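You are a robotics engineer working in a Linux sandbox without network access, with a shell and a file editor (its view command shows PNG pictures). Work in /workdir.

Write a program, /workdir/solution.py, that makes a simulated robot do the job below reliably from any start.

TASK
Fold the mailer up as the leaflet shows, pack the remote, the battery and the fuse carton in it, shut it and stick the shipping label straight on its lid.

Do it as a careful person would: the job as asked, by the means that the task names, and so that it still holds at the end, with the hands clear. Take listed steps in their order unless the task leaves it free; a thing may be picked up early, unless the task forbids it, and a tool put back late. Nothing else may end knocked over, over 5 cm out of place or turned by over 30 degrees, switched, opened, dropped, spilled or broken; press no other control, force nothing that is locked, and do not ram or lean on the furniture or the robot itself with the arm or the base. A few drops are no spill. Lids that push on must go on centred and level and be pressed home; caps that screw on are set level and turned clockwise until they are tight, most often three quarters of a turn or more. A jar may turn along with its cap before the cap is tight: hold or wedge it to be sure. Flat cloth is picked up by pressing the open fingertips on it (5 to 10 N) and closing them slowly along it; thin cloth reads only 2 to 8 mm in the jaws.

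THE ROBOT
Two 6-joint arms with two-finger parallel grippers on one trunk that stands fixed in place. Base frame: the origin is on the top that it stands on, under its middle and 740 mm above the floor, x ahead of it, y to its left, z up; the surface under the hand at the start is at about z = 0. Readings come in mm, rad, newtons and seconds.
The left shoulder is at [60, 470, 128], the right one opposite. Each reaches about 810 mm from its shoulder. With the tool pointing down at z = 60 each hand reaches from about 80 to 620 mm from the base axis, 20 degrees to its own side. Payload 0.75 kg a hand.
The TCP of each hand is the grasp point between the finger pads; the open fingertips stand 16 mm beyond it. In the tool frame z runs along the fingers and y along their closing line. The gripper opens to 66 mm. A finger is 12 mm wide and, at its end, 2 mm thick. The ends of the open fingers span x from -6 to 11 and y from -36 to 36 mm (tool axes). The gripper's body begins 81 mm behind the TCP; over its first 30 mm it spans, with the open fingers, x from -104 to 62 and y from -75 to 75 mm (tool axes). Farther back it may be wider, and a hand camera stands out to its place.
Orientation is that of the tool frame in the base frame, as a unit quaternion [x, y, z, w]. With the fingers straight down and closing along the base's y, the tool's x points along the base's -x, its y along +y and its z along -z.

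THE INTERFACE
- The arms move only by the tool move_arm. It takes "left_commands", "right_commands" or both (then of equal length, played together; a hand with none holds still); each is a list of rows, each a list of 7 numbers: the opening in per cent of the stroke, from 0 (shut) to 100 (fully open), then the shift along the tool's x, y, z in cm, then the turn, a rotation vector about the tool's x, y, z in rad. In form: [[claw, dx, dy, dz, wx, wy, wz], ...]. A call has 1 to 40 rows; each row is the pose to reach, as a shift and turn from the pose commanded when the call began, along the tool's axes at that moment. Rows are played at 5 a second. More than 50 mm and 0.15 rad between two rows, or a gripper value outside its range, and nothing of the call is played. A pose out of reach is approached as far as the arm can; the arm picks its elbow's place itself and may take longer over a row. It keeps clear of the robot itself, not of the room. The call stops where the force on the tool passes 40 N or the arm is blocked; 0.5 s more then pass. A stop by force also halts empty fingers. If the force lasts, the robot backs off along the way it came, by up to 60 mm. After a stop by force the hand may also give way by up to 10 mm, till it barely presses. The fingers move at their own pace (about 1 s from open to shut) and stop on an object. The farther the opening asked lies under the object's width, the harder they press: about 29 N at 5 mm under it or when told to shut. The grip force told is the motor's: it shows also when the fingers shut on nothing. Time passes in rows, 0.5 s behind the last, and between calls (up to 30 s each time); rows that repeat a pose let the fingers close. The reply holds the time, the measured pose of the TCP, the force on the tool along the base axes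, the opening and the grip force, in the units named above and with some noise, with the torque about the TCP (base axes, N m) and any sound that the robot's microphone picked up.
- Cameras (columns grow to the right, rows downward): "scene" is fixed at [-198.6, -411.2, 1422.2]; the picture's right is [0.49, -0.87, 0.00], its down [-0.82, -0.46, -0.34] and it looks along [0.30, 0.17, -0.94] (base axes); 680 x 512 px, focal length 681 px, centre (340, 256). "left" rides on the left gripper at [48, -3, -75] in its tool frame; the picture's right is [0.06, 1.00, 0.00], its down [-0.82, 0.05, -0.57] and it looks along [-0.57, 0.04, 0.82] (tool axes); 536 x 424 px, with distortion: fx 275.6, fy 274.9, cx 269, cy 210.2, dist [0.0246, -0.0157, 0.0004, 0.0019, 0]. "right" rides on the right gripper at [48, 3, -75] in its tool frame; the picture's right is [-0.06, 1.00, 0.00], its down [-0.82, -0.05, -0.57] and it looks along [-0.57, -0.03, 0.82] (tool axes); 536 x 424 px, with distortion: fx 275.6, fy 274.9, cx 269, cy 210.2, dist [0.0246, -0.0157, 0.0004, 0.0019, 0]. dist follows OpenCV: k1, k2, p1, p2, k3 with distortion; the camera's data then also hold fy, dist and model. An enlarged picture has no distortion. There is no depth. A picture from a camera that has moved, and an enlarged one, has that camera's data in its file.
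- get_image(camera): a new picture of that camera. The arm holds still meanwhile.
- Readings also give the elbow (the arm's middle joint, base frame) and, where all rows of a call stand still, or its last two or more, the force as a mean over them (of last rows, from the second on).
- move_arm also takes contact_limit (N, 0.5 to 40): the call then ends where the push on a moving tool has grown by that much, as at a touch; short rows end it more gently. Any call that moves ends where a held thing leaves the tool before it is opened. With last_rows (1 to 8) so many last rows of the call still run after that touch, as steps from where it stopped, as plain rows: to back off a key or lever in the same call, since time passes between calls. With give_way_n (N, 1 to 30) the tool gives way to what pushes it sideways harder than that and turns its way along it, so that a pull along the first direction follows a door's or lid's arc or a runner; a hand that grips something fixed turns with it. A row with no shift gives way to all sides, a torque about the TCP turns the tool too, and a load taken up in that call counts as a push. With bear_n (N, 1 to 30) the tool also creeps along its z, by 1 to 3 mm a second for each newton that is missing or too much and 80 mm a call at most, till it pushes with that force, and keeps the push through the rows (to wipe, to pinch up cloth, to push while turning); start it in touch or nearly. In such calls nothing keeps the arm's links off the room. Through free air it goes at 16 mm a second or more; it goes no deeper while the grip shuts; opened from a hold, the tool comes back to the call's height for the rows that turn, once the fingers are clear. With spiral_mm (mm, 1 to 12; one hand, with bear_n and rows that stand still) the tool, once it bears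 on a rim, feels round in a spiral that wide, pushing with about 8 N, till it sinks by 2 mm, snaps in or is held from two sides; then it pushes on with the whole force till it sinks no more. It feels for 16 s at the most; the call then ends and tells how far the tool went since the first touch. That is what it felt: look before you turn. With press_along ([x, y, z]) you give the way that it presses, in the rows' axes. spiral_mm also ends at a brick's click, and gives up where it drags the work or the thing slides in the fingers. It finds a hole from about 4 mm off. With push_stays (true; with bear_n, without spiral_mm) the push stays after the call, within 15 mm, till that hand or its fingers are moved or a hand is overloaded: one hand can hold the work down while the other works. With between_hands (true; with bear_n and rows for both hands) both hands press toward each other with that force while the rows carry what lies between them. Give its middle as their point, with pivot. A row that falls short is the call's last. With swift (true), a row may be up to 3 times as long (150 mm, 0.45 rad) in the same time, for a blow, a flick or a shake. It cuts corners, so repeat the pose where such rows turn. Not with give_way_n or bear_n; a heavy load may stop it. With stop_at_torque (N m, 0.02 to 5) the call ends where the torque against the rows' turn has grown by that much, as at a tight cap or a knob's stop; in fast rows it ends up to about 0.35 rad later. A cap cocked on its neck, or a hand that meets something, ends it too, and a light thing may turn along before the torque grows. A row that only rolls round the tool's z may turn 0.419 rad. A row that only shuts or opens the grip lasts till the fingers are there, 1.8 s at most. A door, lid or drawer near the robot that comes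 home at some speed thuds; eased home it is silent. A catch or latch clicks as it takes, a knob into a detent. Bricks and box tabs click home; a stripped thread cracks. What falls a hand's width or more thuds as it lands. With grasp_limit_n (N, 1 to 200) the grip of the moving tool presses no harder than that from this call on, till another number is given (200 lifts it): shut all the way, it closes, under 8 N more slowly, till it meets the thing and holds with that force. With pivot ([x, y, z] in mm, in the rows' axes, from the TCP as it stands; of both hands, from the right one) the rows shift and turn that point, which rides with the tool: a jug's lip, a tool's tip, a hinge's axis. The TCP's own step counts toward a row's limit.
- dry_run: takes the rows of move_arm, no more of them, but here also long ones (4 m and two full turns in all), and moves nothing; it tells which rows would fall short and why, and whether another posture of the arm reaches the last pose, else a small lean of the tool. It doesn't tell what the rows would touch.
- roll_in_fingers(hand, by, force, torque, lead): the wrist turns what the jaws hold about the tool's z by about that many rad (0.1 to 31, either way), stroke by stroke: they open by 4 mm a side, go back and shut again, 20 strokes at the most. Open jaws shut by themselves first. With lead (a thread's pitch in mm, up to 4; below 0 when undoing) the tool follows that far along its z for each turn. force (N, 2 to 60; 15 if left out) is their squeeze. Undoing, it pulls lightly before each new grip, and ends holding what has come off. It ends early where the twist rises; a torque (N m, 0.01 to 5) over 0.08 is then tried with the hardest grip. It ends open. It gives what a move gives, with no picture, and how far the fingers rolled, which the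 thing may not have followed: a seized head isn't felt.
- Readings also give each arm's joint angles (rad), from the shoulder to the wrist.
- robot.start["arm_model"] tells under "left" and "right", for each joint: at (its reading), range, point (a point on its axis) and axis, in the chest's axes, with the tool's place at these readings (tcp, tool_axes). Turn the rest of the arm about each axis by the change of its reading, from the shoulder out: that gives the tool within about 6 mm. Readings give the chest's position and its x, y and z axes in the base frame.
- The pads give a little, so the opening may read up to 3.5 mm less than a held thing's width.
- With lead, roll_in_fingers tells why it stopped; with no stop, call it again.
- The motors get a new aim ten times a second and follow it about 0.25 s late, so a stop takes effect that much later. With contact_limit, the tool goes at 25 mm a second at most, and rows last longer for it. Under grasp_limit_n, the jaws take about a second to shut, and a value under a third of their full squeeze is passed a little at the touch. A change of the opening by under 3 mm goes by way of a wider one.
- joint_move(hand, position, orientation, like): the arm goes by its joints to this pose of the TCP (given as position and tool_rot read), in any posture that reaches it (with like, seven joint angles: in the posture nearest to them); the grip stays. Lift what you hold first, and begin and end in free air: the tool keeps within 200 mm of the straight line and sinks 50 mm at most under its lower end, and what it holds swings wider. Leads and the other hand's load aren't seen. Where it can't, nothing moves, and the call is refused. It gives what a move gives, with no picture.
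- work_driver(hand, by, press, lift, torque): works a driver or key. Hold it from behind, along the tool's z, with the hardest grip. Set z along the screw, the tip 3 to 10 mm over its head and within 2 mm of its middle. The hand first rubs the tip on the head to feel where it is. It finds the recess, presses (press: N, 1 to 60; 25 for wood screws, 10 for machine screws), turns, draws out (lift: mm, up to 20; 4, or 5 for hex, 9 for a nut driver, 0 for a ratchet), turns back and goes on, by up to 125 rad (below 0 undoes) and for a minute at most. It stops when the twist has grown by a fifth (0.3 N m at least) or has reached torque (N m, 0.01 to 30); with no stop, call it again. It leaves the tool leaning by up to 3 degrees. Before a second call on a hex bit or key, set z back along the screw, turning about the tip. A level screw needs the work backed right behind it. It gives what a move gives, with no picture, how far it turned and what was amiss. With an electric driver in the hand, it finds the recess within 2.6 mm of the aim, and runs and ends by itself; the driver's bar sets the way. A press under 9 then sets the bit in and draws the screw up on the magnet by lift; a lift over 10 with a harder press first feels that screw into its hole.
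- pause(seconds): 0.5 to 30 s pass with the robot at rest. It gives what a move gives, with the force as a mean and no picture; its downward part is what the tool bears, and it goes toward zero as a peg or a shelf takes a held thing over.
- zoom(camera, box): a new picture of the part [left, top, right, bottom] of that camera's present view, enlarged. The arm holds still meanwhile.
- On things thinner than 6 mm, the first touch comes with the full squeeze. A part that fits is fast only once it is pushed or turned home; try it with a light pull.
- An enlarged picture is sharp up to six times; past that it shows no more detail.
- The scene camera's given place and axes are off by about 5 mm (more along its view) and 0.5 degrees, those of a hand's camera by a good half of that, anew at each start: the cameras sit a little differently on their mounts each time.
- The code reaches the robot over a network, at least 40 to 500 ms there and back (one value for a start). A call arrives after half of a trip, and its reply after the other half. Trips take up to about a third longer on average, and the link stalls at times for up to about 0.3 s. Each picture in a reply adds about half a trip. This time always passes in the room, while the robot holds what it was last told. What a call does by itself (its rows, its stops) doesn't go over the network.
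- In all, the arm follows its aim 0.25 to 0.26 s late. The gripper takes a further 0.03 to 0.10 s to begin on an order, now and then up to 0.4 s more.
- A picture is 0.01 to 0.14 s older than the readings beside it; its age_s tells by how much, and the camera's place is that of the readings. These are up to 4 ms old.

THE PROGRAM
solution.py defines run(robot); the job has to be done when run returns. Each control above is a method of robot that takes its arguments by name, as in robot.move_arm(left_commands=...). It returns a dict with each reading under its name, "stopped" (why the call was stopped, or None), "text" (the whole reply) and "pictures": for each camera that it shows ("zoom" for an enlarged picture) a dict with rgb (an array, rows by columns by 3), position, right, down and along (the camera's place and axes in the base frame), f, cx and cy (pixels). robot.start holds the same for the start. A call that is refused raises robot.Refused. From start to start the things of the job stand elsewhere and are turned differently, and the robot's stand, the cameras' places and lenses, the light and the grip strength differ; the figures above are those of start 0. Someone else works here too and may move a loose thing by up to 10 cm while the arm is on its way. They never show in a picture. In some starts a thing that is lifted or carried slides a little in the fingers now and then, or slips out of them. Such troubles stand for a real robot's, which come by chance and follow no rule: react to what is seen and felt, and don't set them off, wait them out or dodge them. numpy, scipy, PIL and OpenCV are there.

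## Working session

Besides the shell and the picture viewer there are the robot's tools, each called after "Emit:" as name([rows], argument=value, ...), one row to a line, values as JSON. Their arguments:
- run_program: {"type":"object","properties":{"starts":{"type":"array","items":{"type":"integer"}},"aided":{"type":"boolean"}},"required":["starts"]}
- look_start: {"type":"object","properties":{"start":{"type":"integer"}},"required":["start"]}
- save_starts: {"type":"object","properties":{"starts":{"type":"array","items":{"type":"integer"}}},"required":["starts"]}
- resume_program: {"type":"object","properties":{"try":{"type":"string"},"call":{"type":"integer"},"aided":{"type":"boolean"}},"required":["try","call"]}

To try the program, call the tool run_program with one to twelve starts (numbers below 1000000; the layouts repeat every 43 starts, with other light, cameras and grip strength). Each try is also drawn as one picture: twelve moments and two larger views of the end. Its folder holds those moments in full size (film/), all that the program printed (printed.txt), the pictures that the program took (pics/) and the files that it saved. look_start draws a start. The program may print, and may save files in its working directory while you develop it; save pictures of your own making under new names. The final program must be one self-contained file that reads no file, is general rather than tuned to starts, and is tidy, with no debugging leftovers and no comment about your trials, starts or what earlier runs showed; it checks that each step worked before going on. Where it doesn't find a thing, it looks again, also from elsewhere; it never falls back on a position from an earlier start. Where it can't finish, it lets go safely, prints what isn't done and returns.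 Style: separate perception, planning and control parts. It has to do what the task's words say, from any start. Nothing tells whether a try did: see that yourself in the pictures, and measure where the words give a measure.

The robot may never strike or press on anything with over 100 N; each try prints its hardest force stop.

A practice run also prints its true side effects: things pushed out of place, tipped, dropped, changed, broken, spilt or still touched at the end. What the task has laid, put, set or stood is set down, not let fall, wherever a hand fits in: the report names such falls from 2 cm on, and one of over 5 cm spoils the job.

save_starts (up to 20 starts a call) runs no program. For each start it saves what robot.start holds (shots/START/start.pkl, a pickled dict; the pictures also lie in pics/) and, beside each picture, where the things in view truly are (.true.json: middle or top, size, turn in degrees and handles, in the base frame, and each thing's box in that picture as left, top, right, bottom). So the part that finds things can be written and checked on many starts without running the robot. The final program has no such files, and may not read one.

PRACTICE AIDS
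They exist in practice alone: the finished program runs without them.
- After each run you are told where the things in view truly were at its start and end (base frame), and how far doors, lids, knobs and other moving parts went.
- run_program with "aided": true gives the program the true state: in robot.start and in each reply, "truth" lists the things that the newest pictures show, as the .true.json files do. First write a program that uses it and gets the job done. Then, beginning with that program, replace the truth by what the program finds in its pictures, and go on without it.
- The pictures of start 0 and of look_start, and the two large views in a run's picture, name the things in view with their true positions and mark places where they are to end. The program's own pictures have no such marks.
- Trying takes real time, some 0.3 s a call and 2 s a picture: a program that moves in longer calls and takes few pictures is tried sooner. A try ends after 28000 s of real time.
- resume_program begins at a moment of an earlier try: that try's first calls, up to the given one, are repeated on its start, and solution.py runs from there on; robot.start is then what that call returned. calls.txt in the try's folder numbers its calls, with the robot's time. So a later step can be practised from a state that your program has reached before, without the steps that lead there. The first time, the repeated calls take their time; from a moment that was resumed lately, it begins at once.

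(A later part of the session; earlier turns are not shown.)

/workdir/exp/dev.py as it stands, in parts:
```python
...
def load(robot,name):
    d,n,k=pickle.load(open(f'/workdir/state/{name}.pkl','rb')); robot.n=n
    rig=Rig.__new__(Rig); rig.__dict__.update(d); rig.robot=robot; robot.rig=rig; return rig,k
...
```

```bash
cd /workdir; cat src/00*.py src/10_geometry.py
```

```text
"""Folds a roll-end mailer, packs it, shuts it and labels it, with two arms."""
import cv2
import numpy as np
from scipy.ndimage import map_coordinates
from scipy.optimize import least_squares
from scipy.spatial.transform import Rotation

# ======================================================================
# Geometry: rotations, the arms and the die line of the mailer
# ======================================================================
HANDS = ('left', 'right')
OTHER = {'left': 'right', 'right': 'left'}
DEG = np.pi / 180


def vec(*values):
    return np.array(values, float)


UP = vec(0, 0, 1)


def unit(v):
    v = np.asarray(v, float)
    return v / np.linalg.norm(v)


def wrap(angle):
    return (angle + np.pi) % (2 * np.pi) - np.pi


def rot(v):
    return cv2.Rodrigues(np.array(v, float))[0]


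def rot_vector(R):
    return Rotation.from_matrix(R).as_rotvec()


def rot_x(a):
    c, s = np.cos(a), np.sin(a)
    return np.array([[1, 0, 0], [0, c, -s], [0, s, c]])


def rot_y(a):
    c, s = np.cos(a), np.sin(a)
    return np.array([[c, 0, s], [0, 1, 0], [-s, 0, c]])


def rot_z(a):
    c, s = np.cos(a), np.sin(a)
    return np.array([[c, -s, 0], [s, c, 0], [0, 0, 1]])


class Frame:
    """A place (mm) and three axes."""

    def __init__(self, p=(0, 0, 0), R=np.eye(3)):
        self.p, self.R = np.array(p, float), R

    def __matmul__(self, other):
        return Frame(self.p + self.R @ other.p, self.R @ other.R)

    def __call__(self, points):
        return np.asarray(points, float) @ self.R.T + self.p

    def local(self, points):
        return (np.asarray(points, float) - self.p) @ self.R

    def inverse(self):
        return Frame(-self.p @ self.R, self.R.T)

    def shifted(self, by):
        return Frame(self.p + by, self.R)

    def toward(self, other, share):
        turn = rot_vector(self.R.T @ other.R)
        return Frame(self.p + (other.p - self.p) * share, self.R @ rot(turn * share))

    @property
    def yaw(self):
        return np.arctan2(self.R[1, 0], self.R[0, 0])


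def on_table(x, y, yaw, z=0):
    return Frame((x, y, z), rot_z(yaw))


# ---- The arms. A hand's frame has the tool's axes and lies between the ends of the fingers.
SHOULDER = {'left': vec(60, 470, 128), 'right': vec(60, -470, 128)}
JOINT_SIGNS = {'left': vec(-1, 1, 1, -1, 1, -1), 'right': np.ones(6)}
UPPER_ARM, CRANK, FOREARM, WRIST_TO_TCP = 305.9, 0.1959, 300.0, 199.7
TIP = vec(3, 0, 16)
STROKE = 66.0


def forward(hand, q):
    """The TCP's frame for six joint angles."""
    waist = rot_z(q[0])
    forearm = waist @ rot_y(q[1] + q[2])
    wrist = SHOULDER[hand] + waist @ rot_y(q[1] + CRANK)[:, 2] * UPPER_ARM + forearm[:, 2] * FOREARM
    R = forearm @ rot_z(q[3]) @ rot_y(q[4]) @ rot_z(q[5])
    return Frame(wrist + R[:, 2] * WRIST_TO_TCP, R)


def inverse(hand, tcp):
    """The joint angles, elbow up, for a frame of the TCP."""
    wrist = tcp.p - tcp.R[:, 2] * WRIST_TO_TCP - SHOULDER[hand]
    waist, out = np.arctan2(wrist[1], wrist[0]), np.hypot(wrist[0], wrist[1])
    bend = np.arccos(np.clip((wrist @ wrist - UPPER_ARM ** 2 - FOREARM ** 2) / (2 * UPPER_ARM * FOREARM), -1, 1))
    lean = np.arctan2(out, wrist[2]) - np.arctan2(FOREARM * np.sin(bend), UPPER_ARM + FOREARM * np.cos(bend))
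    M = (rot_z(waist) @ rot_y(lean + bend)).T @ tcp.R
    return vec(waist, lean - CRANK, bend + CRANK, np.arctan2(M[1, 2], M[0, 2]),
               np.arccos(np.clip(M[2, 2], -1, 1)), np.arctan2(M[2, 1], -M[2, 0]))


# ---- The mailer. Its frame lies on the table under the floor's middle: u to its right, v toward the lid.
CARD = 3.0


def both_halves(half):
    return half + [(-u, v) for u, v in reversed(half) if u]


def die_line():
    """Each panel as (parent, point on its crease, the crease's axis, outline), all as it lies flat."""
    notch = [(0, -119), (5.5, -120.5), (9.5, -124.5), (11, -130)]
    panels = {
        'floor': (None, (0, 0), (1, 0), both_halves([(98.3, -59), (98.3, 59)])),
        'front': ('floor', (0, -59), (-1, 0), both_halves(notch + [(95, -130), (95, -59)])),
        'back': ('floor', (0, 59), (1, 0), both_halves([(95, 59), (95, 130)])),
        'lid': ('back', (0, 130), (1, 0), both_halves([(87.2, 130), (87.2, 244.5)])),
        'tuck': ('lid', (0, 244.5), (1, 0),
                 both_halves([(82.2, 244.5), (82.3, 286), (81, 294.8), (76.2, 302.4), (69, 307.5), (60, 309.3)])),
    }
    ear = [(95, 62.6), (145.8, 62.6), (149.6, 66.5), (149.6, 112), (124.8, 125.7), (95, 127.6)]
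    wing = [(87.2, 133), (97, 134.3), (107, 138.2), (117.3, 144.7), (128.4, 154.7), (138.7, 166.8),
            (148.7, 181.4), (148.7, 216), (87.2, 238.2)]
    for s in (1, -1):
        for name, parent, u, outline in (
                ('outer', 'floor', 98.3, [(98.3, -60.3), (169.4, -60.3), (169.4, 60.3), (98.3, 60.3)]),
                ('rim', ('outer', s), 169.4, [(169.4, -55.9), (176.2, -55.9), (176.2, 55.9), (169.4, 55.9)]),
                ('inner', ('rim', s), 176.2, [(176.2, -55.9), (244.8, -53), (244.8, 53), (176.2, 55.9)]),
                ('back ear', 'back', 95, ear),
                ('front ear', 'front', 95, [(a, -b) for a, b in reversed(ear)]),
                ('wing', 'lid', 87.2, wing)):
            panels[name, s] = (parent, (s * u, 0), (0, -s), [(s * a, b) for a, b in outline[::s]])
    return panels


PANELS = die_line()
BLANK = np.array(both_halves([
    (0, -119), (5.5, -120.5), (9.5, -124.5), (11, -130), (95, -130), (95, -127.6), (124.8, -125.7), (149.6, -112),
    (149.6, -66.5), (145.8, -62.6), (145.8, -60.3), (169.4, -60.3), (170, -55.9), (244.8, -53), (244.8, -42.8),
    (247.9, -40.4), (247.9, -21.8), (244.8, -19.3), (244.8, 19.3), (247.9, 21.8), (247.9, 40.4), (244.8, 42.8),
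    (244.8, 53), (170, 55.9), (169.4, 60.3), (145.8, 60.3), (145.8, 62.6), (149.6, 66.5), (149.6, 112),
    (124.8, 125.7), (95, 127.6), (97, 134.3), (107, 138.2), (117.3, 144.7), (128.4, 154.7), (138.7, 166.8),
    (148.7, 181.4), (148.7, 216), (87.2, 238.2), (87.2, 244.5), (82.2, 244.5), (82.3, 286), (81, 294.8),
    (76.2, 302.4), (69, 307.5), (60, 309.3)]))


def panel_frames(angles):
    """What carries each panel from where it lies flat to where the creases' angles (degrees) put it."""
    frames = {None: Frame()}
    for name, (parent, point, axis, _) in PANELS.items():
        R, p = rot(vec(*axis, 0) * angles.get(name, 0) * DEG), vec(*point, CARD / 2)
        frames[name] = frames[parent] @ Frame(p - R @ p, R)
    return frames

cat: 'src/00*.py': No such file or directory
```

```bash
cd /workdir; cat src/40_control.py; cat exp/dev.py
```

```text
# ======================================================================
# Control
# ======================================================================
class Way:
    """A point on a hand's way: its frame, the opening in mm, and the force in N to push with."""

    def __init__(self, frame=None, opening=None, push=None):
        self.frame, self.opening, self.push = frame, opening, push

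    def after(self, last):
        return Way(self.frame or last.frame, last.opening if self.opening is None else self.opening,
                   np.zeros(3) if self.push is None else np.array(self.push, float))


class Arm:
    """Turns true hand frames into commands, allowing for the joints' errors, friction and give."""
    PLAY = vec(2.5, 13, 7.5, 2.5, 3, 3) / 1000
    STIFFNESS = vec(150, 500, 400, 30, 80, 20) * 1000

    def __init__(self, hand, reply):
        self.hand, self.model, self.mount = hand, ArmModel(hand), None
        self.read(reply)
        self.sent = self.tcp
        self.aim = Way(self.frame, min(self.width, STROKE), np.zeros(3))
        self.wanted, self.give, self.lean, self.bias = self.q, np.zeros(6), np.zeros(6), np.zeros(6)

    def read(self, reply):
        self.tcp = Frame(reply[self.hand + '_position'], Rotation.from_quat(reply[self.hand + '_tool_rot']).as_matrix())
        self.q = inverse(self.hand, self.tcp)
        self.width, self.force = reply[self.hand + '_width'], vec(*reply[self.hand + '_force'])

    @property
    def frame(self):
        return self.model.frame(self.q)

    def command(self, way):
        q = self.model.angles(way.frame)
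        give = np.zeros(6)
        if way.push.any():
            here = forward(self.hand, q)(TIP)
            levers = np.array([forward(self.hand, q + d)(TIP) - here for d in np.eye(6) * 1e-4]) / 1e-4
            give = levers @ way.push / self.STIFFNESS
        self.lean = np.clip(self.lean + (q + give - self.wanted - self.give) / 0.002, -1, 1)
        self.wanted, self.give = q, give
        return forward(self.hand, q + self.lean * self.PLAY + give - self.bias)

    def rows(self, ways):
        origin, rows = self.sent.inverse(), []
        for way in ways:
            self.sent, self.aim = self.command(way), way
            step = origin @ self.sent
            rows.append([float(x) for x in (np.clip(way.opening / STROKE, 0, 1) * 100, *step.p / 10, *rot_vector(step.R))])
        return rows


class Rig:
    """Both arms and the cameras."""

    def __init__(self, robot):
        self.robot, self.reply, self.heard = robot, robot.start, []
        self.arms = {hand: Arm(hand, robot.start) for hand in HANDS}

    def __getitem__(self, hand):
        return self.arms[hand]

    def take(self, reply):
        self.reply = reply
        for arm in self.arms.values():
            arm.read(reply)

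    def move(self, ways, speed=160, turn=0.55, learn=0.0):
        """Takes the hands through their ways together, at mm and rad a second. False if a force stopped them."""
        ways = {hand: w if isinstance(w, list) else [w] for hand, w in ways.items()}
        last, steps = {hand: self[hand].aim for hand in ways}, {hand: [] for hand in ways}
        for i in range(max(map(len, ways.values()))):
            goal = {hand: w[i].after(last[hand]) if i < len(w) else last[hand] for hand, w in ways.items()}
            gaps = [last[hand].frame.inverse() @ goal[hand].frame for hand in ways]
            seconds = max(max(np.linalg.norm(g.p) / speed, np.linalg.norm(rot_vector(g.R)) / turn) for g in gaps)
            count = max(1, int(np.ceil(seconds * 5 - 0.02)))
            for hand in ways:
                a, b = last[hand], goal[hand]
                steps[hand] += [Way(a.frame.toward(b.frame, k), b.opening, a.push + (b.push - a.push) * k)
                                for k in np.arange(1, count + 1) / count]
            last = goal
        for first in range(0, max(map(len, steps.values())), 40):
            self.take(self.robot.move_arm(**{hand + '_commands': self[hand].rows(steps[hand][first:first + 40])
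                                             for hand in ways}))
            if self.reply['stopped']:
                for hand in ways:
                    arm = self[hand]
                    arm.sent, arm.wanted, arm.aim = arm.tcp, arm.q, Way(arm.frame, arm.aim.opening, np.zeros(3))
                return False
        for hand in ways:
            if not self[hand].aim.push.any():
                self[hand].bias += learn * (self[hand].q - self[hand].wanted)
        return True

    def look(self, hand):
        """A view from a hand's camera, with the frame that it truly has."""
        arm = self[hand]
        view = View(self.robot.get_image(camera=hand)['pictures'][hand])
        view.q = inverse(hand, view.frame @ arm.told_mount.inverse() @ Frame(-TIP))
        view.frame = arm.model.frame(view.q) @ arm.model.camera_turn @ arm.mount
        return view

    def zoom(self, points):
        """An enlarged scene view that holds these points."""
        at = self.scene.project(points)
        height, width = self.scene.rgb.shape[:2]
        low, high = np.maximum(at.min(0), 0), np.minimum(at.max(0), (width, height))
        return View(self.robot.zoom(camera='scene', box=[int(x) for x in (*low, *high)])['pictures']['zoom'], self.scene.frame)


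import pickle, os, time, json
np.set_printoptions(precision=1,suppress=True,linewidth=200)
def axes(z,y=None,x=None):
    z=unit(z)
    if y is not None:
        x=unit(np.cross(y,z)); return np.c_[x,np.cross(z,x),z]
    y=unit(np.cross(z,x)); return np.c_[np.cross(y,z),y,z]
class Spy:
    def __init__(s,robot): s._r=robot; s.start=robot.start; s.Refused=robot.Refused; s.truth=robot.start.get('truth',[]); s.log=[]; s.n=0; s.rig=None
    def __getattr__(s,n):
        def f(**k):
            r=getattr(s._r,n)(**k); s.n+=1; s.truth=r.get('truth',s.truth)
            if n in('move_arm','pause'):
                extra=[l for l in r['text'].split('\n') if not l.startswith(('left_','right_','chest','time_s','left joints','right joints','stops so far'))]
                if extra: print('   >>',s.n,extra)
                if s.rig: s.log.append((s.n,{a:b for a,b in r.items() if a not in('pictures','text')},{h:(inverse(h,s.rig[h].sent),s.rig[h].wanted.copy(),s.rig[h].lean.copy(),s.rig[h].bias.copy(),s.rig[h].aim.push,h+'_commands' in k) for h in HANDS}))
            return r
        return f
def tr(rig):
    o=''
    for t in sorted(rig.robot.truth,key=lambda t:t['name']):
        if t['name']=='mailer': o=f"M{[int(x) for x in t['centre']]} {t['yaw']:.0f} t{t['tilt']}"+o
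        if 'now' in t and abs(t['now'])>.9: o+=' '+''.join(w[0] for w in t['name'].split()[1:])+f"={t['now']:.0f}"
    return o
def show(rig,M,tag,*hands):
    o=f'#{rig.robot.n} {tag}:'
    for h in hands:
        a=rig[h]; o+=f' {h[0]}{M.local(a.frame.p)} e{M.R.T@(a.frame.p-a.aim.frame.p)} F{(M.R.T@a.force).round().astype(int)} w{a.width:.0f}'
    print(o.replace('  ',' '),'|',tr(rig))
def snap(rig,M,c=(0,60,40),r=230):
    return rig.zoom(M(vec(*c)+np.array([[r,0,0],[-r,0,0],[0,r,0],[0,-r,0],[0,0,r/2]])))
def save(rig,name,**k):
    os.makedirs('/workdir/state',exist_ok=True)
    d=dict(rig.__dict__); d.pop('robot'); d['reply']={a:b for a,b in d['reply'].items() if a!='pictures'}
    pickle.dump((d,rig.robot.n,k),open(f'/workdir/state/{name}.pkl','wb')); print('SAVED',name,'at call',rig.robot.n)
def load(robot,name):
    d,n,k=pickle.load(open(f'/workdir/state/{name}.pkl','rb')); robot.n=n
    rig=Rig.__new__(Rig); rig.__dict__.update(d); rig.robot=robot; robot.rig=rig; return rig,k
def run(robot):
    import sys,types
    mod=types.ModuleType('sol'); sys.modules['sol']=mod
    for n,c in list(globals().items()):
        if isinstance(c,type) and c.__module__==Spy.__module__ and c is not Spy: c.__module__='sol'; setattr(mod,n,c)
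    spy=Spy(robot); t=time.time()
    try: main(spy)
    finally:
        pickle.dump(spy.log,open('log.pkl','wb')); print('real',round(time.time()-t),'s'); print(' '*1900)
def fing(M,p,n,tilt,opening,flip=1):
    """lower (outer) finger's tip at p; hand leans toward n by tilt deg; closing line in the vertical plane of n"""
    n=unit(vec(*n[:2],0)); z=-n*np.sin(tilt*DEG)-UP*np.cos(tilt*DEG); lo=n*np.cos(tilt*DEG)-UP*np.sin(tilt*DEG)
    return M@Frame(vec(*p)-lo*(opening/2+1),axes(z,y=lo*flip))
def start_no(): return int(os.getcwd().split('start')[-1].split('_')[0].split('/')[0])
def calib(robot):
    rig=Rig(robot); robot.rig=rig; rig.scene=View(robot.start['pictures']['scene'])
    for h in HANDS: rig[h].mount=rig[h].told_mount=(rig[h].tcp@Frame(TIP)).inverse()@View(robot.start['pictures'][h]).frame
    M=fit_blank(rig.scene,search_blank(rig.scene)[0],(8,4,3))
    views={h:[] for h in HANDS}
    for (u,v,z,lu,lv,a) in [(190,40,170,.0,0,0),(150,-30,100,.4,.5,.6),(130,40,90,.05,.1,.1),(160,130,120,.3,-.55,-.6),(190,20,100,.6,-.1,0)]:
        rig.move({h:Way(M@Frame((s*u,v,z),axes((-s*lu,lv,-1),x=(s*np.cos(a),-np.sin(a),0))),66) for h,s in(('left',-1),('right',1))},learn=.4)
        for h in HANDS: views[h].append(rig.look(h))
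    S=[]
    for h in HANDS:
        rig[h].mount=fit_mount(views[h],rig[h].mount,66)
        for v in views[h]:
            l=locate_camera(v,M)
            if l: S.append((h,v.q,*l))
    mod,sh,e=fit_arms(S,{h:rig[h].mount for h in HANDS}); M=sh@M
    for h in HANDS: rig[h].model=mod[h]; rig[h].aim.frame=mod[h].frame(rig[h].wanted)
    print(len(S),e,M.p,M.yaw/DEG)
    rig.move({h:Way(M@Frame((s*120,0,100),axes((-s*.4,0,-1),x=(s,0,0))),66) for h,s in(('left',-1),('right',1))},learn=.4)
    save(rig,f'cal{start_no()}',M=M); return rig,M
```

```bash
cd /workdir; cat src/20_perception.py; cat exp/e5.py; ls runs; cat tools/last.sh; nproc; free -g
```

```text
# ======================================================================
# Perception
# ======================================================================
class View:
    """A picture with its lens and the frame (right, down, along) that it was taken from."""

    def __init__(self, picture, frame=None):
        self.rgb = picture['rgb']
        self.focal = vec(picture['f'], picture.get('fy', picture['f']))
        self.centre = vec(picture['cx'], picture['cy']) - 0.5
        self.dist = picture.get('dist')
        U, _, V = np.linalg.svd(np.c_[picture['right'], picture['down'], picture['along']])
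        self.frame = frame or Frame(picture['position'], U @ V)
        self.smooth = cv2.GaussianBlur(self.rgb.astype('f4'), (0, 0), 0.7)
        red, green, blue = np.moveaxis(self.smooth, -1, 0)
        self.redness = red - green
        self.hue = self.redness / (red + green + 10)
        self.warmth = (green - blue) / (green + blue + 10)

    def project(self, points, frame=None):
        X = (frame or self.frame).local(points)
        depth = np.maximum(X[..., 2], 1)
        x, y = X[..., 0] / depth, X[..., 1] / depth
        if self.dist is not None:
            k1, k2, p1, p2, _ = self.dist
            r = np.minimum(x * x + y * y, 2)
            gain, near = 1 + k1 * r + k2 * r * r, r < 2
            x, y = (x * gain + near * (2 * p1 * x * y + p2 * (r + 2 * x * x)),
                    y * gain + near * (p1 * (r + 2 * y * y) + 2 * p2 * x * y))
        return np.stack([x, y], -1) * self.focal + self.centre

    def card(self):
        return (self.hue > 0.05) & (self.warmth > 0.08) & (self.warmth < 0.4)

    def table(self):
        return self.hue < -0.06

    def from_above(self, image, grid):
        """The image's values at a grid of places; zero where these are out of view."""
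        at = self.project(grid).astype('f4')
        return cv2.remap(image.astype('f4'), at[..., 0], at[..., 1], cv2.INTER_LINEAR)


def sample(image, at):
    return map_coordinates(image, [at[..., 1], at[..., 0]], order=1, cval=np.nan)


def along_edges(outline, step, shortest=9):
    """Points spread along a closed outline, and the outline's direction at each."""
    points, directions = [], []
    for a, b in zip(outline, np.roll(outline, -1, 0)):
        length = np.linalg.norm(b - a)
        if length >= shortest:
            count = max(1, int(length / step))
            points += [a + (b - a) * (i + 0.5) / count for i in range(count)]
            directions += [(b - a) / length] * count
    return np.array(points), np.array(directions)


def edge_normals(view, points, directions, outward, frame=None):
    """Where edge points show in the picture, and the edge's outward normal there."""
    at = view.project(points, frame)
    t = view.project(points + directions, frame) - at
    normal = np.c_[t[:, 1], -t[:, 0]] / np.maximum(np.linalg.norm(t, axis=1), 1e-9)[:, None]
    return at, normal * np.sign(((view.project(points + outward, frame) - at) * normal).sum(1))[:, None]


def peaks(strength, offsets):
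    """Each row's highest value and its place, found between the samples."""
    i = np.clip(strength.argmax(1), 1, len(offsets) - 2)
    a, b, c = (strength[np.arange(len(i)), i + k] for k in (-1, 0, 1))
    fine = np.clip((c - a) / np.maximum(2 * (2 * b - a - c), 1e-6), -0.5, 0.5)
    return b, offsets[i] + fine * (offsets[1] - offsets[0])


def table_grid(step, z):
    x, y = np.meshgrid(np.arange(-250, 900, step), np.arange(-750, 750, step))
    return np.stack([x, y, np.full(x.shape, z)], -1).astype(float)


def search_blank(view):
    """The flat mailer's rough frame, and the share of it that shows as card."""
    step, half = 8, 42
    grid = table_grid(step, CARD)
    score = view.from_above(view.card().astype('f4') - view.table(), grid)
    best = (-np.inf,)
    for yaw in np.arange(0, 360, 4) * DEG:
        shape = np.zeros((2 * half + 1, 2 * half + 1), 'f4')
        cv2.fillPoly(shape, [np.round((BLANK @ rot_z(yaw)[:2, :2].T / step + half) * 16).astype('i4')], 1, shift=4)
        pattern = 2 * shape - cv2.dilate(shape, np.ones((7, 7)))
        match = cv2.filter2D(score, -1, pattern / np.abs(pattern).sum(), borderType=cv2.BORDER_CONSTANT)
        row, column = np.unravel_index(match.argmax(), match.shape)
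        best = max(best, (match.max(), *grid[row, column, :2], yaw))
    return on_table(*best[1:]), best[0]


def blank_edges(view, mailer, reach, frame=None):
    """Points of the flat mailer's outline, where its edge shows near each, and the edge's normal."""
    flat, ahead = along_edges(BLANK, 5)
    points = mailer(np.c_[flat, np.zeros(len(flat))])
    directions = np.c_[ahead, np.zeros(len(flat))] @ mailer.R.T
    outward = np.cross(directions, UP)
    points[:, 2] = CARD * ((((frame or view.frame).p - points) * outward).sum(1) < 0)
    at, normal = edge_normals(view, points, directions, outward, frame)
    offsets = np.arange(-reach - 3, reach + 3.1, 0.5)
    line = at[:, None] + offsets[None, :, None] * normal[:, None]
    redness, hue = sample(view.redness, line), sample(view.hue, line)
    drop = np.where((hue[:, :-12] > 0.04) & (hue[:, 12:] < -0.04), redness[:, 5:-7] - redness[:, 7:-5], 0)
    strength, offset = peaks(np.nan_to_num(drop), offsets[6:-6])
    found = strength > 2
    return points[found], (at + offset[:, None] * normal)[found], normal[found]


def fit_blank(view, mailer, reaches):
    """Moves the flat mailer's frame till its outline lies on the picture's edges."""
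    for reach in reaches:
        points, seen, normal = blank_edges(view, mailer, reach)
        flat = mailer.local(points)

        def misfit(x):
            return ((view.project(on_table(x[0], x[1], x[2] / 200)(flat)) - seen) * normal).sum(1)

        if len(points) < 20:
            return None
        x = least_squares(misfit, vec(*mailer.p[:2], mailer.yaw * 200), loss='cauchy', f_scale=reach / 5).x
        mailer = on_table(x[0], x[1], x[2] / 200)
    return mailer


def locate_camera(view, mailer, reaches=(40, 25, 15, 8, 4, 3)):
    """The camera's true frame, from the flat mailer's outline, and the weights of that frame's errors."""
    frame = view.frame
    for reach in reaches:
        points, seen, normal = blank_edges(view, mailer, reach, frame)
        if len(points) < 60:
            return None

        def moved(x):
            return Frame(frame.p + x[:3], rot(x[3:] / 300) @ frame.R)

        def misfit(x):
            return np.r_[((view.project(points, moved(x)) - seen) * normal).sum(1), x * 0.02]

        fit = least_squares(misfit, np.zeros(6), loss='cauchy', f_scale=max(reach / 6, 0.6), max_nfev=12)
        frame = moved(fit.x)
    if np.median(np.abs(fit.fun)) > 0.6:
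        return None
    spread = np.linalg.inv(fit.jac.T @ fit.jac) + np.eye(6) * 0.3 ** 2
    return frame, np.linalg.cholesky(np.linalg.inv(spread)).T


def finger_outline(opening):
    """The edges of both fingers that the hand's camera sees against the ground, in the hand's frame."""
    points, directions, outward = [], [], []
    for s in (1, -1):
        for start, ahead, out, steps in (((-5, 0, 0), (1, 0, 0), (0, -1, 1), np.arange(2, 8.1, 0.5)),
                                         ((-5, 0, 0), (-0.36, 0.114, -1), (-1, -1, 0), np.arange(2, 25, 2)),
                                         ((5, 1.5, 0), (0.27, 0.45, -1), (1, 0, 0), np.arange(2, 25, 2))):
            mirror = vec(1, s, 1)
            points += [(vec(*start) + (0, opening / 2, 0) + vec(*ahead) * k) * mirror for k in steps]
            directions += [vec(*ahead) * mirror] * len(steps)
            outward += [vec(*out) * mirror] * len(steps)
    return np.array(points), np.array(directions), np.array(outward)


def fit_mount(views, mount, opening):
    """The camera's frame in its hand's frame, from where the dark fingers show."""
    brightest = np.log(np.max([view.smooth[..., :2].sum(-1) for view in views], 0) + 30)
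    points, directions, outward = finger_outline(opening)
    for reach in (28, 14, 6, 3):
        at, normal = edge_normals(views[0], points, directions, outward, mount)
        offsets = np.arange(-reach - 1, reach + 1.1, 0.5)
        level = sample(brightest if reach > 6 else np.exp(brightest), at[:, None] + offsets[None, :, None] * normal[:, None])
        _, offset = peaks(np.nan_to_num(level[:, 4:] - level[:, :-4]), offsets[2:-2])

        def misfit(x):
            return ((views[0].project(points, mount.shifted(x)) - at) * normal).sum(1) - offset

        mount = mount.shifted(least_squares(misfit, np.zeros(3), loss='soft_l1', f_scale=reach / 6).x)
    return mount


class ArmModel:
    """Where a hand truly is for the angles that its motors read."""
    SPREAD = vec(15, 15, 15, 50, 40, 50, 6, 6, 6, 5, 5, 3, 5, 5, 5, 5)

    def __init__(self, hand, errors=np.zeros(16)):
        self.hand, self.errors = hand, errors
        tilt = rot(vec(*errors[9:11], 0) / 1000)
        self.stand = Frame(errors[6:9] + SHOULDER[hand] - tilt @ SHOULDER[hand], tilt)
        self.camera_turn = Frame(R=rot(errors[13:16] / 1000))

    def offsets(self, q):
        out = UPPER_ARM * np.sin(q[1] + CRANK) + FOREARM * np.sin(q[1] + q[2])
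        sag = vec(0, self.errors[11] * (out - 400) / 100, 0, 0, self.errors[12] * np.sin(q[1] + q[2] + q[4]), 0)
        return (self.errors[:6] + sag) / 1000

    def frame(self, q):
        return self.stand @ forward(self.hand, q + self.offsets(q)) @ Frame(TIP)

    def angles(self, frame):
        q = inverse(self.hand, self.stand.inverse() @ frame @ Frame(-TIP))
        return q - self.offsets(q - self.offsets(q))


def fit_arms(sightings, mounts):
    """Both arms' errors, and the shift of the mailer, that explain where the cameras were found to be."""
    def unpack(x):
        return {'left': ArmModel('left', x[:16]), 'right': ArmModel('right', x[16:32])}, on_table(x[32], x[33], x[34] / 1000)

    def misfit(x):
        models, shift = unpack(x)
        rows = [x / np.r_[ArmModel.SPREAD, ArmModel.SPREAD, 20, 20, 20]]
        for hand, q, found, weights in sightings:
            expected, found = models[hand].frame(q) @ models[hand].camera_turn @ mounts[hand], shift @ found
            rows.append(weights @ np.r_[expected.p - found.p, 300 * cv2.Rodrigues(expected.R @ found.R.T)[0].ravel()])
        return np.concatenate(rows)

    fit = least_squares(misfit, np.zeros(35), max_nfev=8, x_scale=100)
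    fit = least_squares(misfit, fit.x, loss='soft_l1', f_scale=3, max_nfev=4)
    return (*unpack(fit.x), np.sqrt(np.mean(fit.fun ** 2)))


def main(robot):
    rig,M=calib(robot); L,R='left','right'; var=(start_no()-22)//43
    hold=lambda z,u=-50,v=-30:M@Frame((u,v,z),axes((.4,0,-1),x=(0,-1,0)))
    n=(1,0); F=lambda u,z,v=-90,t=45,o=66:fing(M,(u,v,z),n,t,o,-1)
    def dohold(v):
        rig.move({L:Way(hold(20,v=v),0)},learn=.4); rig.move({L:Way(hold(3,v=v),0)})
        for f in (8,16,24): rig.move({L:Way(None,0,(0,0,-f))}); show(rig,M,f'press{f}',L)
    def bends():
        arc=lambda a,r=38:F(95+r*np.cos(a*DEG)+2.5*np.sin(a*DEG),1.5+r*np.sin(a*DEG)-2.5*np.cos(a*DEG))
        rig.move({R:[Way(F(165,30),66),Way(F(160,2)),Way(F(136,2))]}); show(rig,M,'under',R)
        for top in (60,90,120):
            rig.move({R:[Way(arc(a)) for a in range(30,top+1,30)]},speed=90); show(rig,M,f'at {top}',R)
            rig.move({R:[Way(arc(a)) for a in range(top-30,0,-30)]+[Way(F(140,3))]}); show(rig,M,f'back',R)
        rig.take(robot.pause(seconds=4)); show(rig,M,'wait')
    if var==0:
        dohold(-50); rig.look(R)
        rig.move({R:Way(F(158,15,t=10),66)},learn=.4); rig.move({R:Way(F(158,0,t=10),66,(0,0,-2))}); show(rig,M,'down',R)
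        rig.move({R:[Way(F(151,0,t=10),66,(0,0,-2)),Way(F(150.5,0,t=10),66,(-7,0,-1))]},speed=30); show(rig,M,'edge',R)
        for a in (8,16,24,32,40,50):
            c,s=np.cos(a*DEG),np.sin(a*DEG)
            rig.move({R:Way(F(96+54.6*c+1.5*s,54.6*s,t=10),66,M.R@(-6*c,0,-6*s))},speed=30); show(rig,M,f'lift{a}',R)
        rig.move({R:Way(F(165,30,t=10))}); show(rig,M,'off',R)
        bends()
    if var==1:
        rig.look(R); rig.move({L:Way(hold(80,-170),0)})
        G=lambda z,t,o:M@Frame(vec(92,-90,z)+rot_y(-t*DEG)@vec(o/2+1,0,0),rot_y(-t*DEG)@axes(-UP,y=(-1,0,0)))
        rig.move({R:Way(G(20,-3,66),66)},learn=.4); rig.move({R:Way(G(8,-3,66),66)},learn=.7)
        rig.move({R:[Way(G(3,-3,66)),Way(None,66,(0,0,-10))]}); show(rig,M,'down',R)
        rig.move({R:[Way(G(3,-3,max(o,56)),o,(0,0,-10)) for o in (62,58,55,55,55)]}); show(rig,M,'shut',R); print(rig.reply['right_gripper_force'])
        for a in (8,16,24,32,40):
            rig.move({R:Way(G(3,a,56),55,(0,0,-10))},speed=30); show(rig,M,f'lift{a}',R)
        snap(rig,M)
        rig.move({R:[Way(G(3,40,66),66)]*3+[Way(G(60,40,66))]}); show(rig,M,'off',R)
        rig.move({R:Way(F(150,60))}); dohold(-50); bends()
    if var==2:
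        dohold(-50); rig.look(R)
        for t,f,o in ((65,4,66),(25,10,66),(65,15,66)):
            rig.move({R:Way(F(158,12,t=t),o)},learn=.4); rig.move({R:Way(F(158,0.5,t=t),o,(0,0,-f))}); show(rig,M,f'down{t} {f}',R)
            rig.move({R:[Way(F(151,0.5,t=t),o,(0,0,-f)),Way(F(150.5,0.5,t=t),o,M.R@(-7-f,0,-f))]},speed=30); show(rig,M,'edge',R)
            rig.move({R:Way(F(150,5,t=t),o,M.R@(-7,0,0))},speed=30); show(rig,M,'up',R)
            rig.move({R:Way(F(149,12,t=t),o,M.R@(-7,0,0))},speed=30); show(rig,M,'up',R)
            rig.move({R:Way(F(143,1,t=t),o,M.R@(-3,0,0))},speed=100); show(rig,M,'dive',R)
            rig.move({R:Way(F(158,3,t=t),o)}); show(rig,M,'off',R)
    snap(rig,M)
004_start25
005_start13
006_start22
006_start34
006_start42
007_start22
008_start22
009_start108
009_start22
009_start65
#!/bin/bash
cd /workdir; N=$(ls runs | tail -1 | cut -c1-3); for R in runs/${N}_*; do echo "== $R"; grep -v '^ *$' $R/printed.txt | cut -c1-${1:-260}; done; date
2
               total        used        free      shared  buff/cache   available
Mem:               3           0           3           0           0           3
Swap:              0           0           0
```

View /workdir/start0/pics/000_scene.png

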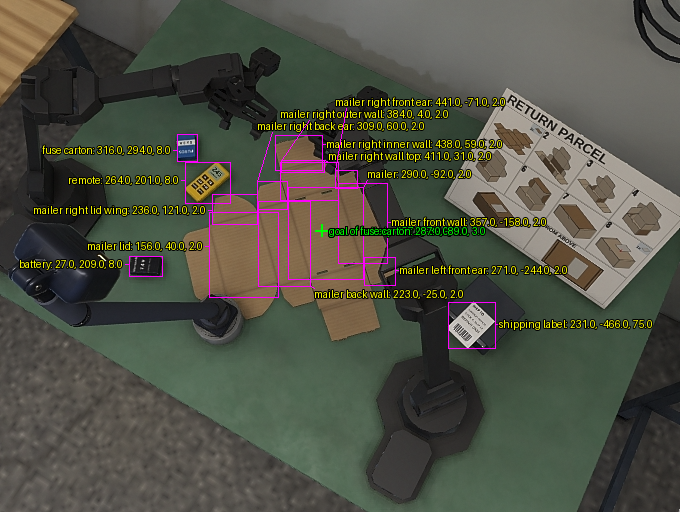

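```bash
cd /workdir; tools/last.sh 200; python3 -c "
import json
d=json.load(open('shots/22/pics/000_scene.true.json'))
print(json.dumps(d)[:5000])"
```

```text
== runs/009_start108
10 0.5867255780655197 [286.3  46.4   0. ] -89.57914828720718
SAVED cal108 at call 16
#19 press8: l[-50.4 -49.9  2. ] e[-0.4 0.1 -1. ] F[3 2 6] w0 | M[288, 51, 2] -89 t0
#20 press16: l[-50.6 -49.9  1.9] e[-0.6 0.1 -1.1] F[ 6 4 12] w0 | M[288, 51, 2] -89 t0
#21 press24: l[-50.8 -50.1  1.8] e[-0.8 -0.1 -1.2] F[ 8 5 16] w0 | M[288, 51, 2] -89 t0
#24 down65 4: r[144. -90.4 30.3] e[ 0.3 -0.4 -1. ] F[-1 2 4] w66 | M[288, 52, 2] -89 t0
#25 edge: r[132.8 -92.7 35.2] e[-3.3 -2.7 3.9] F[ 3 -2 3] w66 | M[288, 52, 2] -89 t0
#26 up: r[131. -91.5 38.2] e[-4.7 -1.5 2.4] F[ 1 1 -5] w66 | M[287, 53, 2] -89 t0
#27 up: r[130. -92.8 45.5] e[-4.6 -2.8 2.7] F[ 1 -2 -4] w66 | M[287, 53, 2] -89 t0
#28 dive: r[127.1 -91.2 34.7] e[-1.5 -1.2 2.9] F[ 4 -2 3] w66 | M[287, 53, 2] -89 t0
#29 off: r[141.8 -90.6 33.5] e[-1.8 -0.6 -0.3] F[-4 3 -3] w66 | M[287, 53, 2] -89 t0
#31 down25 10: r[129.9 -93.8 13.2] e[ 2.7 -3.8 -1.7] F[ 2 -1 13] w66 | M[287, 53, 2] -89 t0
#32 edge: r[111.3 -93.6 20.9] e[-8.4 -3.6 6. ] F[ 5 -2 0] w66 | M[287, 53, 2] -89 t0
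#33 up: r[114.4 -91.2 21.2] e[-4.8 -1.2 1.8] F[ 1 -1 -4] w66 | M[287, 53, 2] -89 t0
#34 up: r[113.8 -90.2 26.9] e[-4.4 -0.2 0.5] F[ 0 0 -5] w66 | M[287, 53, 2] -89 t0
#35 dive: r[110.5 -90.2 18.6] e[-1.7 -0.2 3.3] F[ 5 -3 2] w66 | M[287, 53, 2] -89 t0
#36 off: r[126.4 -89.8 15.5] e[-0.7 0.2 -1.9] F[-6 2 -3] w66 | M[287, 53, 2] -89 t0
#38 down65 15: r[146.6 -91.4 29.2] e[ 3. -1.4 -2.1] F[ 3 -2 16] w65 | M[287, 53, 2] -89 t0
   >> 39 ['stopped in row 3 (right hand): the force on the tool passed its limit at 40 N (the readings are from after the stop); the commanded pose is now the measured one']
#39 edge: r[142.6 -90.  30.6] e[0. 0. 0.] F[-3 1 2] w66 | M[287, 53, 2] -89 t0
#40 up: r[135.1 -91.2 36.9] e[-0.5 -1.2 1. ] F[ 2 -2 -2] w66 | M[287, 53, 2] -89 t0
#41 up: r[134.5 -92.  39.9] e[-0.1 -2. -2.9] F[ 1 -1 -5] w66 | M[287, 53, 2] -89 t0
#42 dive: r[129.9 -90.1 33.2] e[ 1.2 -0.1 1.4] F[ 6 -3 7] w65 | M[287, 53, 2] -89 t0
#43 off: r[144.8 -90.2 30.3] e[ 1.2 -0.2 -3.6] F[-4 3 -4] w66 | M[287, 53, 2] -89 t0
real 153 s
== runs/009_start22
10 0.6576866306477435 [287.  44.   0.] -89.56980403440649
SAVED cal22 at call 16
#19 press8: l[-51.3 -50.2  2.2] e[-1.3 -0.2 -0.8] F[2 1 6] w0 | M[288, 51, 2] -89 t0
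#20 press16: l[-51.5 -50.2  2. ] e[-1.5 -0.2 -1. ] F[ 6 4 12] w0 | M[288, 51, 2] -89 t0
#21 press24: l[-51.7 -50.3  2. ] e[-1.7 -0.3 -1. ] F[ 6 2 14] w0 | M[288, 51, 2] -89 t0
#24 down: r[124.7 -89.9  5.9] e[0.2 0.1 0. ] F[ 0 -1 5] w66 | M[288, 51, 2] -89 t0
#25 edge: r[116.8 -96.2  6. ] e[-0.2 -6.2 0.1] F[ 7 -1 2] w66 | M[288, 52, 2] -89 t0
#26 lift8: r[112.4 -90.9 11.7] e[-4.4 -0.9 -1.8] F[-1 -1 -3] w66 | M[288, 52, 2] -89 t0
#27 lift16: r[111.6 -89.7 19.6] e[-3.8 0.3 -1.3] F[ 1 -1 -4] w66 | M[288, 52, 2] -89 t0
#28 lift24: r[109.4 -90.5 24.4] e[-3.6 -0.5 -3.7] F[ 0 0 -5] w66 | M[288, 52, 2] -89 t0
#29 lift32: r[106.5 -91.7 30.7] e[-3.2 -1.7 -4.2] F[ 2 1 -4] w66 | M[288, 52, 2] -89 t0
#30 lift40: r[103.2 -91.3 37.3] e[-2.1 -1.3 -3.7] F[ 4 -1 -3] w66 | M[288, 52, 2] -89 t0
#31 lift50: r[ 98.3 -91.4 44. ] e[-0.4 -1.4 -3.7] F[ 7 -2 0] w66 | M[288, 52, 2] -89 t0
#32 off: r[132.3 -91.2 32.3] e[ 0.8 -1.2 -3.6] F[-6 2 -1] w66 | M[288, 52, 2] -89 t0
#33 under: r[117.7 -88.4 26.5] e[5.8 1.6 0.5] F[30 -9 17] w66 | M[289, 55, 2] -89 t0
   >> 34 ['stopped in row 3 (left hand): the force on the tool passed its limit at 40 N (the readings are from after the stop); the commanded pose is now the measured one']
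#34 at 60: r[112.6 -86.1 32.2] e[0. 0. 0.] F[-2 1 1] w66 | M[291, 60, 1] -90 t0
#35 back: r[116.8 -91.6 25.4] e[ 0.8 -1.6 -1.6] F[-2 0 3] w66 | M[291, 60, 2] -90 t0
#36 at 90: r[ 77.2 -92.8 55.4] e[ 3.7 -2.8 -8.1] F[ 5 -2 1] w66 | M[291, 60, 2] -90 t0
#37 back: r[116.8 -93.6 25.2] e[ 0.8 -3.6 -1.9] F[-7 1 8] w65 | M[291, 60, 2] -90 t0
#38 at 120: r[ 57.7 -91.1 53.8] e[ 3.6 -1.1 -5.9] F[ 6 -2 2] w66 | M[291, 60, 2] -90 t0
#39 back: r[115.8 -89.8 25.6] e[-0.2 0.2 -1.5] F[-2 0 6] w66 | M[291, 60, 2] -90 t0
#40 wait: | M[291, 60, 2] -90 t0
real 158 s
== runs/009_start65
10 0.6494199763647515 [285.7  44.5   0. ] -89.6501567737695
SAVED cal65 at call 16
#21 down: r[125.7 -90.8  0.8] e[-0.3 -0.8 -0.5] F[-5 1 18] w66 | M[288, 51, 2] -89 t0
#22 shut: r[123.1 -89.7  0.4] e[ 2.1 0.3 -1.1] F[10 -3 8] w54 | M[289, 51, 2] -89 t0
0.1
#23 lift8: r[121.1 -89.4  5.6] e[ 0.4 0.6 -1.4] F[ 8 -2 7] w54 | M[290, 52, 2] -89 t0
#24 lift16: r[119.7 -89.2  9.3] e[-0.2 0.8 -1.7] F[ 8 -2 8] w54 | M[290, 52, 2] -89 t0
#25 lift24: r[118.1 -89.3 13.1] e[-0.4 0.7 -1.7] F[ 9 -3 8] w54 | M[290, 52, 2] -89 t0
#26 lift32: r[115.7 -89.  16.6] e[-0.9 1. -1.7] F[ 9 -3 7] w54 | M[290, 53, 2] -89 t0
#27 lift40: r[112.8 -89.  19.5] e[-1.4 1. -2.2] F[10 -2 7] w54 | M[291, 53, 2] -89 t0
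#29 off: r[118.6 -89.9 70.6] e[ 0.6  0.1 -11.3] F[ 2 -1 -3] w66 | M[290, 53, 2] -89 t0
#33 press8: l[-49.1 -49.9  1.9] e[ 0.9 0.1 -1.1] F[3 3 6] w0 | M[290, 53, 2] -89 t0
#34 press16: l[-49.3 -50.  1.7] e[ 0.7 0. -1.3] F[ 8 4 12] w0 | M[290, 53, 2] -89 t0
#35 press24: l[-49.9 -50.3  1.7] e[ 0.1 -0.3 -1.3] F[ 9 7 15] w0 | M[289, 53, 2] -89 t0
#36 under: r[117.6 -84.6 23.6] e[ 5.7 5.4 -2.5] F[29 -8 16] w66 | M[290, 58, 2] -89 t0
#37 at 60: r[103. -84.2 51.8] e[10.9 5.8 -5.4] F[29 -7 11] w66 | M[290, 63, 2] -90 t0 rfe=30
#38 back: r[114.6 -86.1 28.4] e[-1.4 3.9 1.4] F[-2 1 3] w66 | M[290, 63, 2] -90 t0 rfe=14
#39 at 90: r[ 75.5 -88.7 63.5] e[ 2.1 1.3 -0.1] F[ 8 -2 1] w66 | M[290, 63, 2] -90 t0 rfe=67
#40 back: r[115.8 -88.1 28.3] e[-0.2 1.9 1.3] F[-1 0 2] w66 | M[290, 63, 2] -90 t0 rfe=31
#41 at 120: r[ 55.4 -87.6 58.8] e[ 1.3 2.4 -0.9] F[ 6 -3 1] w66 | M[290, 62, 2] -90 t0 rfe=96
#42 back: r[115.8 -86.7 29. ] e[-0.2 3.3 2. ] F[-1 1 2] w66 | M[290, 62, 2] -90 t0 rfe=47
#43 wait: | M[290, 62, 2] -90 t0 rfe=47
real 199 s
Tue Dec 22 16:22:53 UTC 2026
{"time_s": 0.0, "things": [{"name": "mailer", "centre": [288.0, 51.0, 2.0], "size": [196.0, 118.0, 3.0], "yaw": -89.0, "tilt": 0, "foot_top_z": [0.0, 3.0], "box": [260, 214, 354, 294]}, {"name": "remote", "centre": [536.0, 276.0, 8.0], "size": [48.0, 100.0, 16.0], "yaw": 75.0, "tilt": 0, "foot_top_z": [0.0, 17.0], "box": [269, 116, 308, 150]}, {"name": "mailer inside", "top": [292.0, 51.0, 3.0], "size": [152.0, 91.0], "yaw": -89.0}, {"name": "battery", "centre": [314.0, 396.0, 8.0], "size": [40.0, 66.0, 16.0], "yaw": -126.0, "tilt": 0, "foot_top_z": [0.0, 16.0], "box": [185, 163, 215, 186]}, {"name": "fuse carton", "centre": [160.0, 280.0, 8.0], "size": [42.0, 60.0, 16.0], "yaw": -49.0, "tilt": 0, "foot_top_z": [0.0, 16.0], "box":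 [188, 232, 208, 259]}, {"name": "shipping label", "centre": [275.0, -359.0, 75.0], "size": [58.0, 80.0, 0.0], "yaw": -71.0, "tilt": 0, "foot_top_z": [75.0, 76.0], "box": [461, 326, 477, 367]}, {"name": "mailer right back ear", "centre": [384.0, -69.0, 2.0], "handles": [[380.0, -89.0, 2.0]], "moves": "turns", "axis": [-1.0, -0.02, 0.0], "pivot": [386.0, -42.0, 2.0], "now": 0.0, "shut_open": [90.0, 0.0], "box": [354, 231, 379, 262]}, {"name": "mailer right outer wall", "centre": [291.0, -83.0, 2.0], "moves": "turns", "axis": [-1.0, -0.02, 0.0], "pivot": [290.0, -47.0, 2.0], "now": -0.0, "shut_open": [90.0, 0.0], "box": [328, 253, 380, 310]}, {"name": "mailer right wall top", "centre": [292.0, -122.0, 2.0], "moves": "turns", "axis": [-1.0, -0.02, 0.0], "pivot": [292.0, -118.0, 2.0], "now": 0.0, "shut_open": [90.0, 0.0], "box": [355, 269, 381, 309]}, {"name": "mailer back wall", "centre": [383.0, 53.0, 2.0], "moves": "turns", "axis": [0.02, -1.0, 0.0], "pivot": [347.0, 52.0, 2.0], "now": -0.0, "shut_open": [90.0, 0.0], "box": [288, 192, 365, 252]}, {"name": "mailer right inner wall", "centre": [293.0, -160.0, 2.0], "handles": [[293.0, -187.0, 2.0]], "moves": "turns", "axis": [-1.0, -0.02, 0.0], "pivot": [292.0, -125.0, 2.0], "now": 0.0, "shut_open": [90.0, 0.0], "box": [357, 270, 399, 324]}, {"name": "mailer right lid wing", "centre": [478.0, -59.0, 2.0], "handles": [[490.0, -86.0, 2.0]], "moves": "turns", "axis": [-1.0, -0.02, 0.0], "pivot": [476.0, -33.0, 2.0], "now": 0.0, "shut_open": [90.0, 0.0]}, {"name": "mailer right front ear", "centre": [198.0, -72.0, 2.0], "handles": [[202.0, -93.0, 2.0]], "moves": "turns", "axis": [-1.0, -0.02, 0.0], "pivot": [195.0, -46.0, 2.0], "now": -0.0, "shut_open": [90.0, 0.0], "box": [311, 294, 345, 324]}, {"name": "mailer lid", "centre":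 [476.0, 55.0, 2.0], "moves": "turns", "axis": [0.02, -1.0, 0.0], "pivot": [418.0, 53.0, 2.0], "now": -0.0, "shut_open": [90.0, 0.0], "box": [306, 160, 389, 209]}, {"name": "mailer front wall", "centre": [194.0, 49.0, 2.0], "moves": "turns", "axis": [-0.02, 1.0, 0.0], "pivot": [229.0, 50.0, 2.0], "now": 0.0, "shut_open": [90.0, 0.0], "box": [243, 252, 327, 318]}, {"name": "mailer left inner wall", "centre": [284.0, 262.0, 2.0], "handles": [[284.0, 289.0, 2.0]], "moves": "turns", "axis": [1.0, 0.02, 0.0], "pivot": [285.0, 227.0, 2.0], "now": 0.0, "shut_open": [90.0, 0.0], "box": [212, 188, 260, 235]}]}
```

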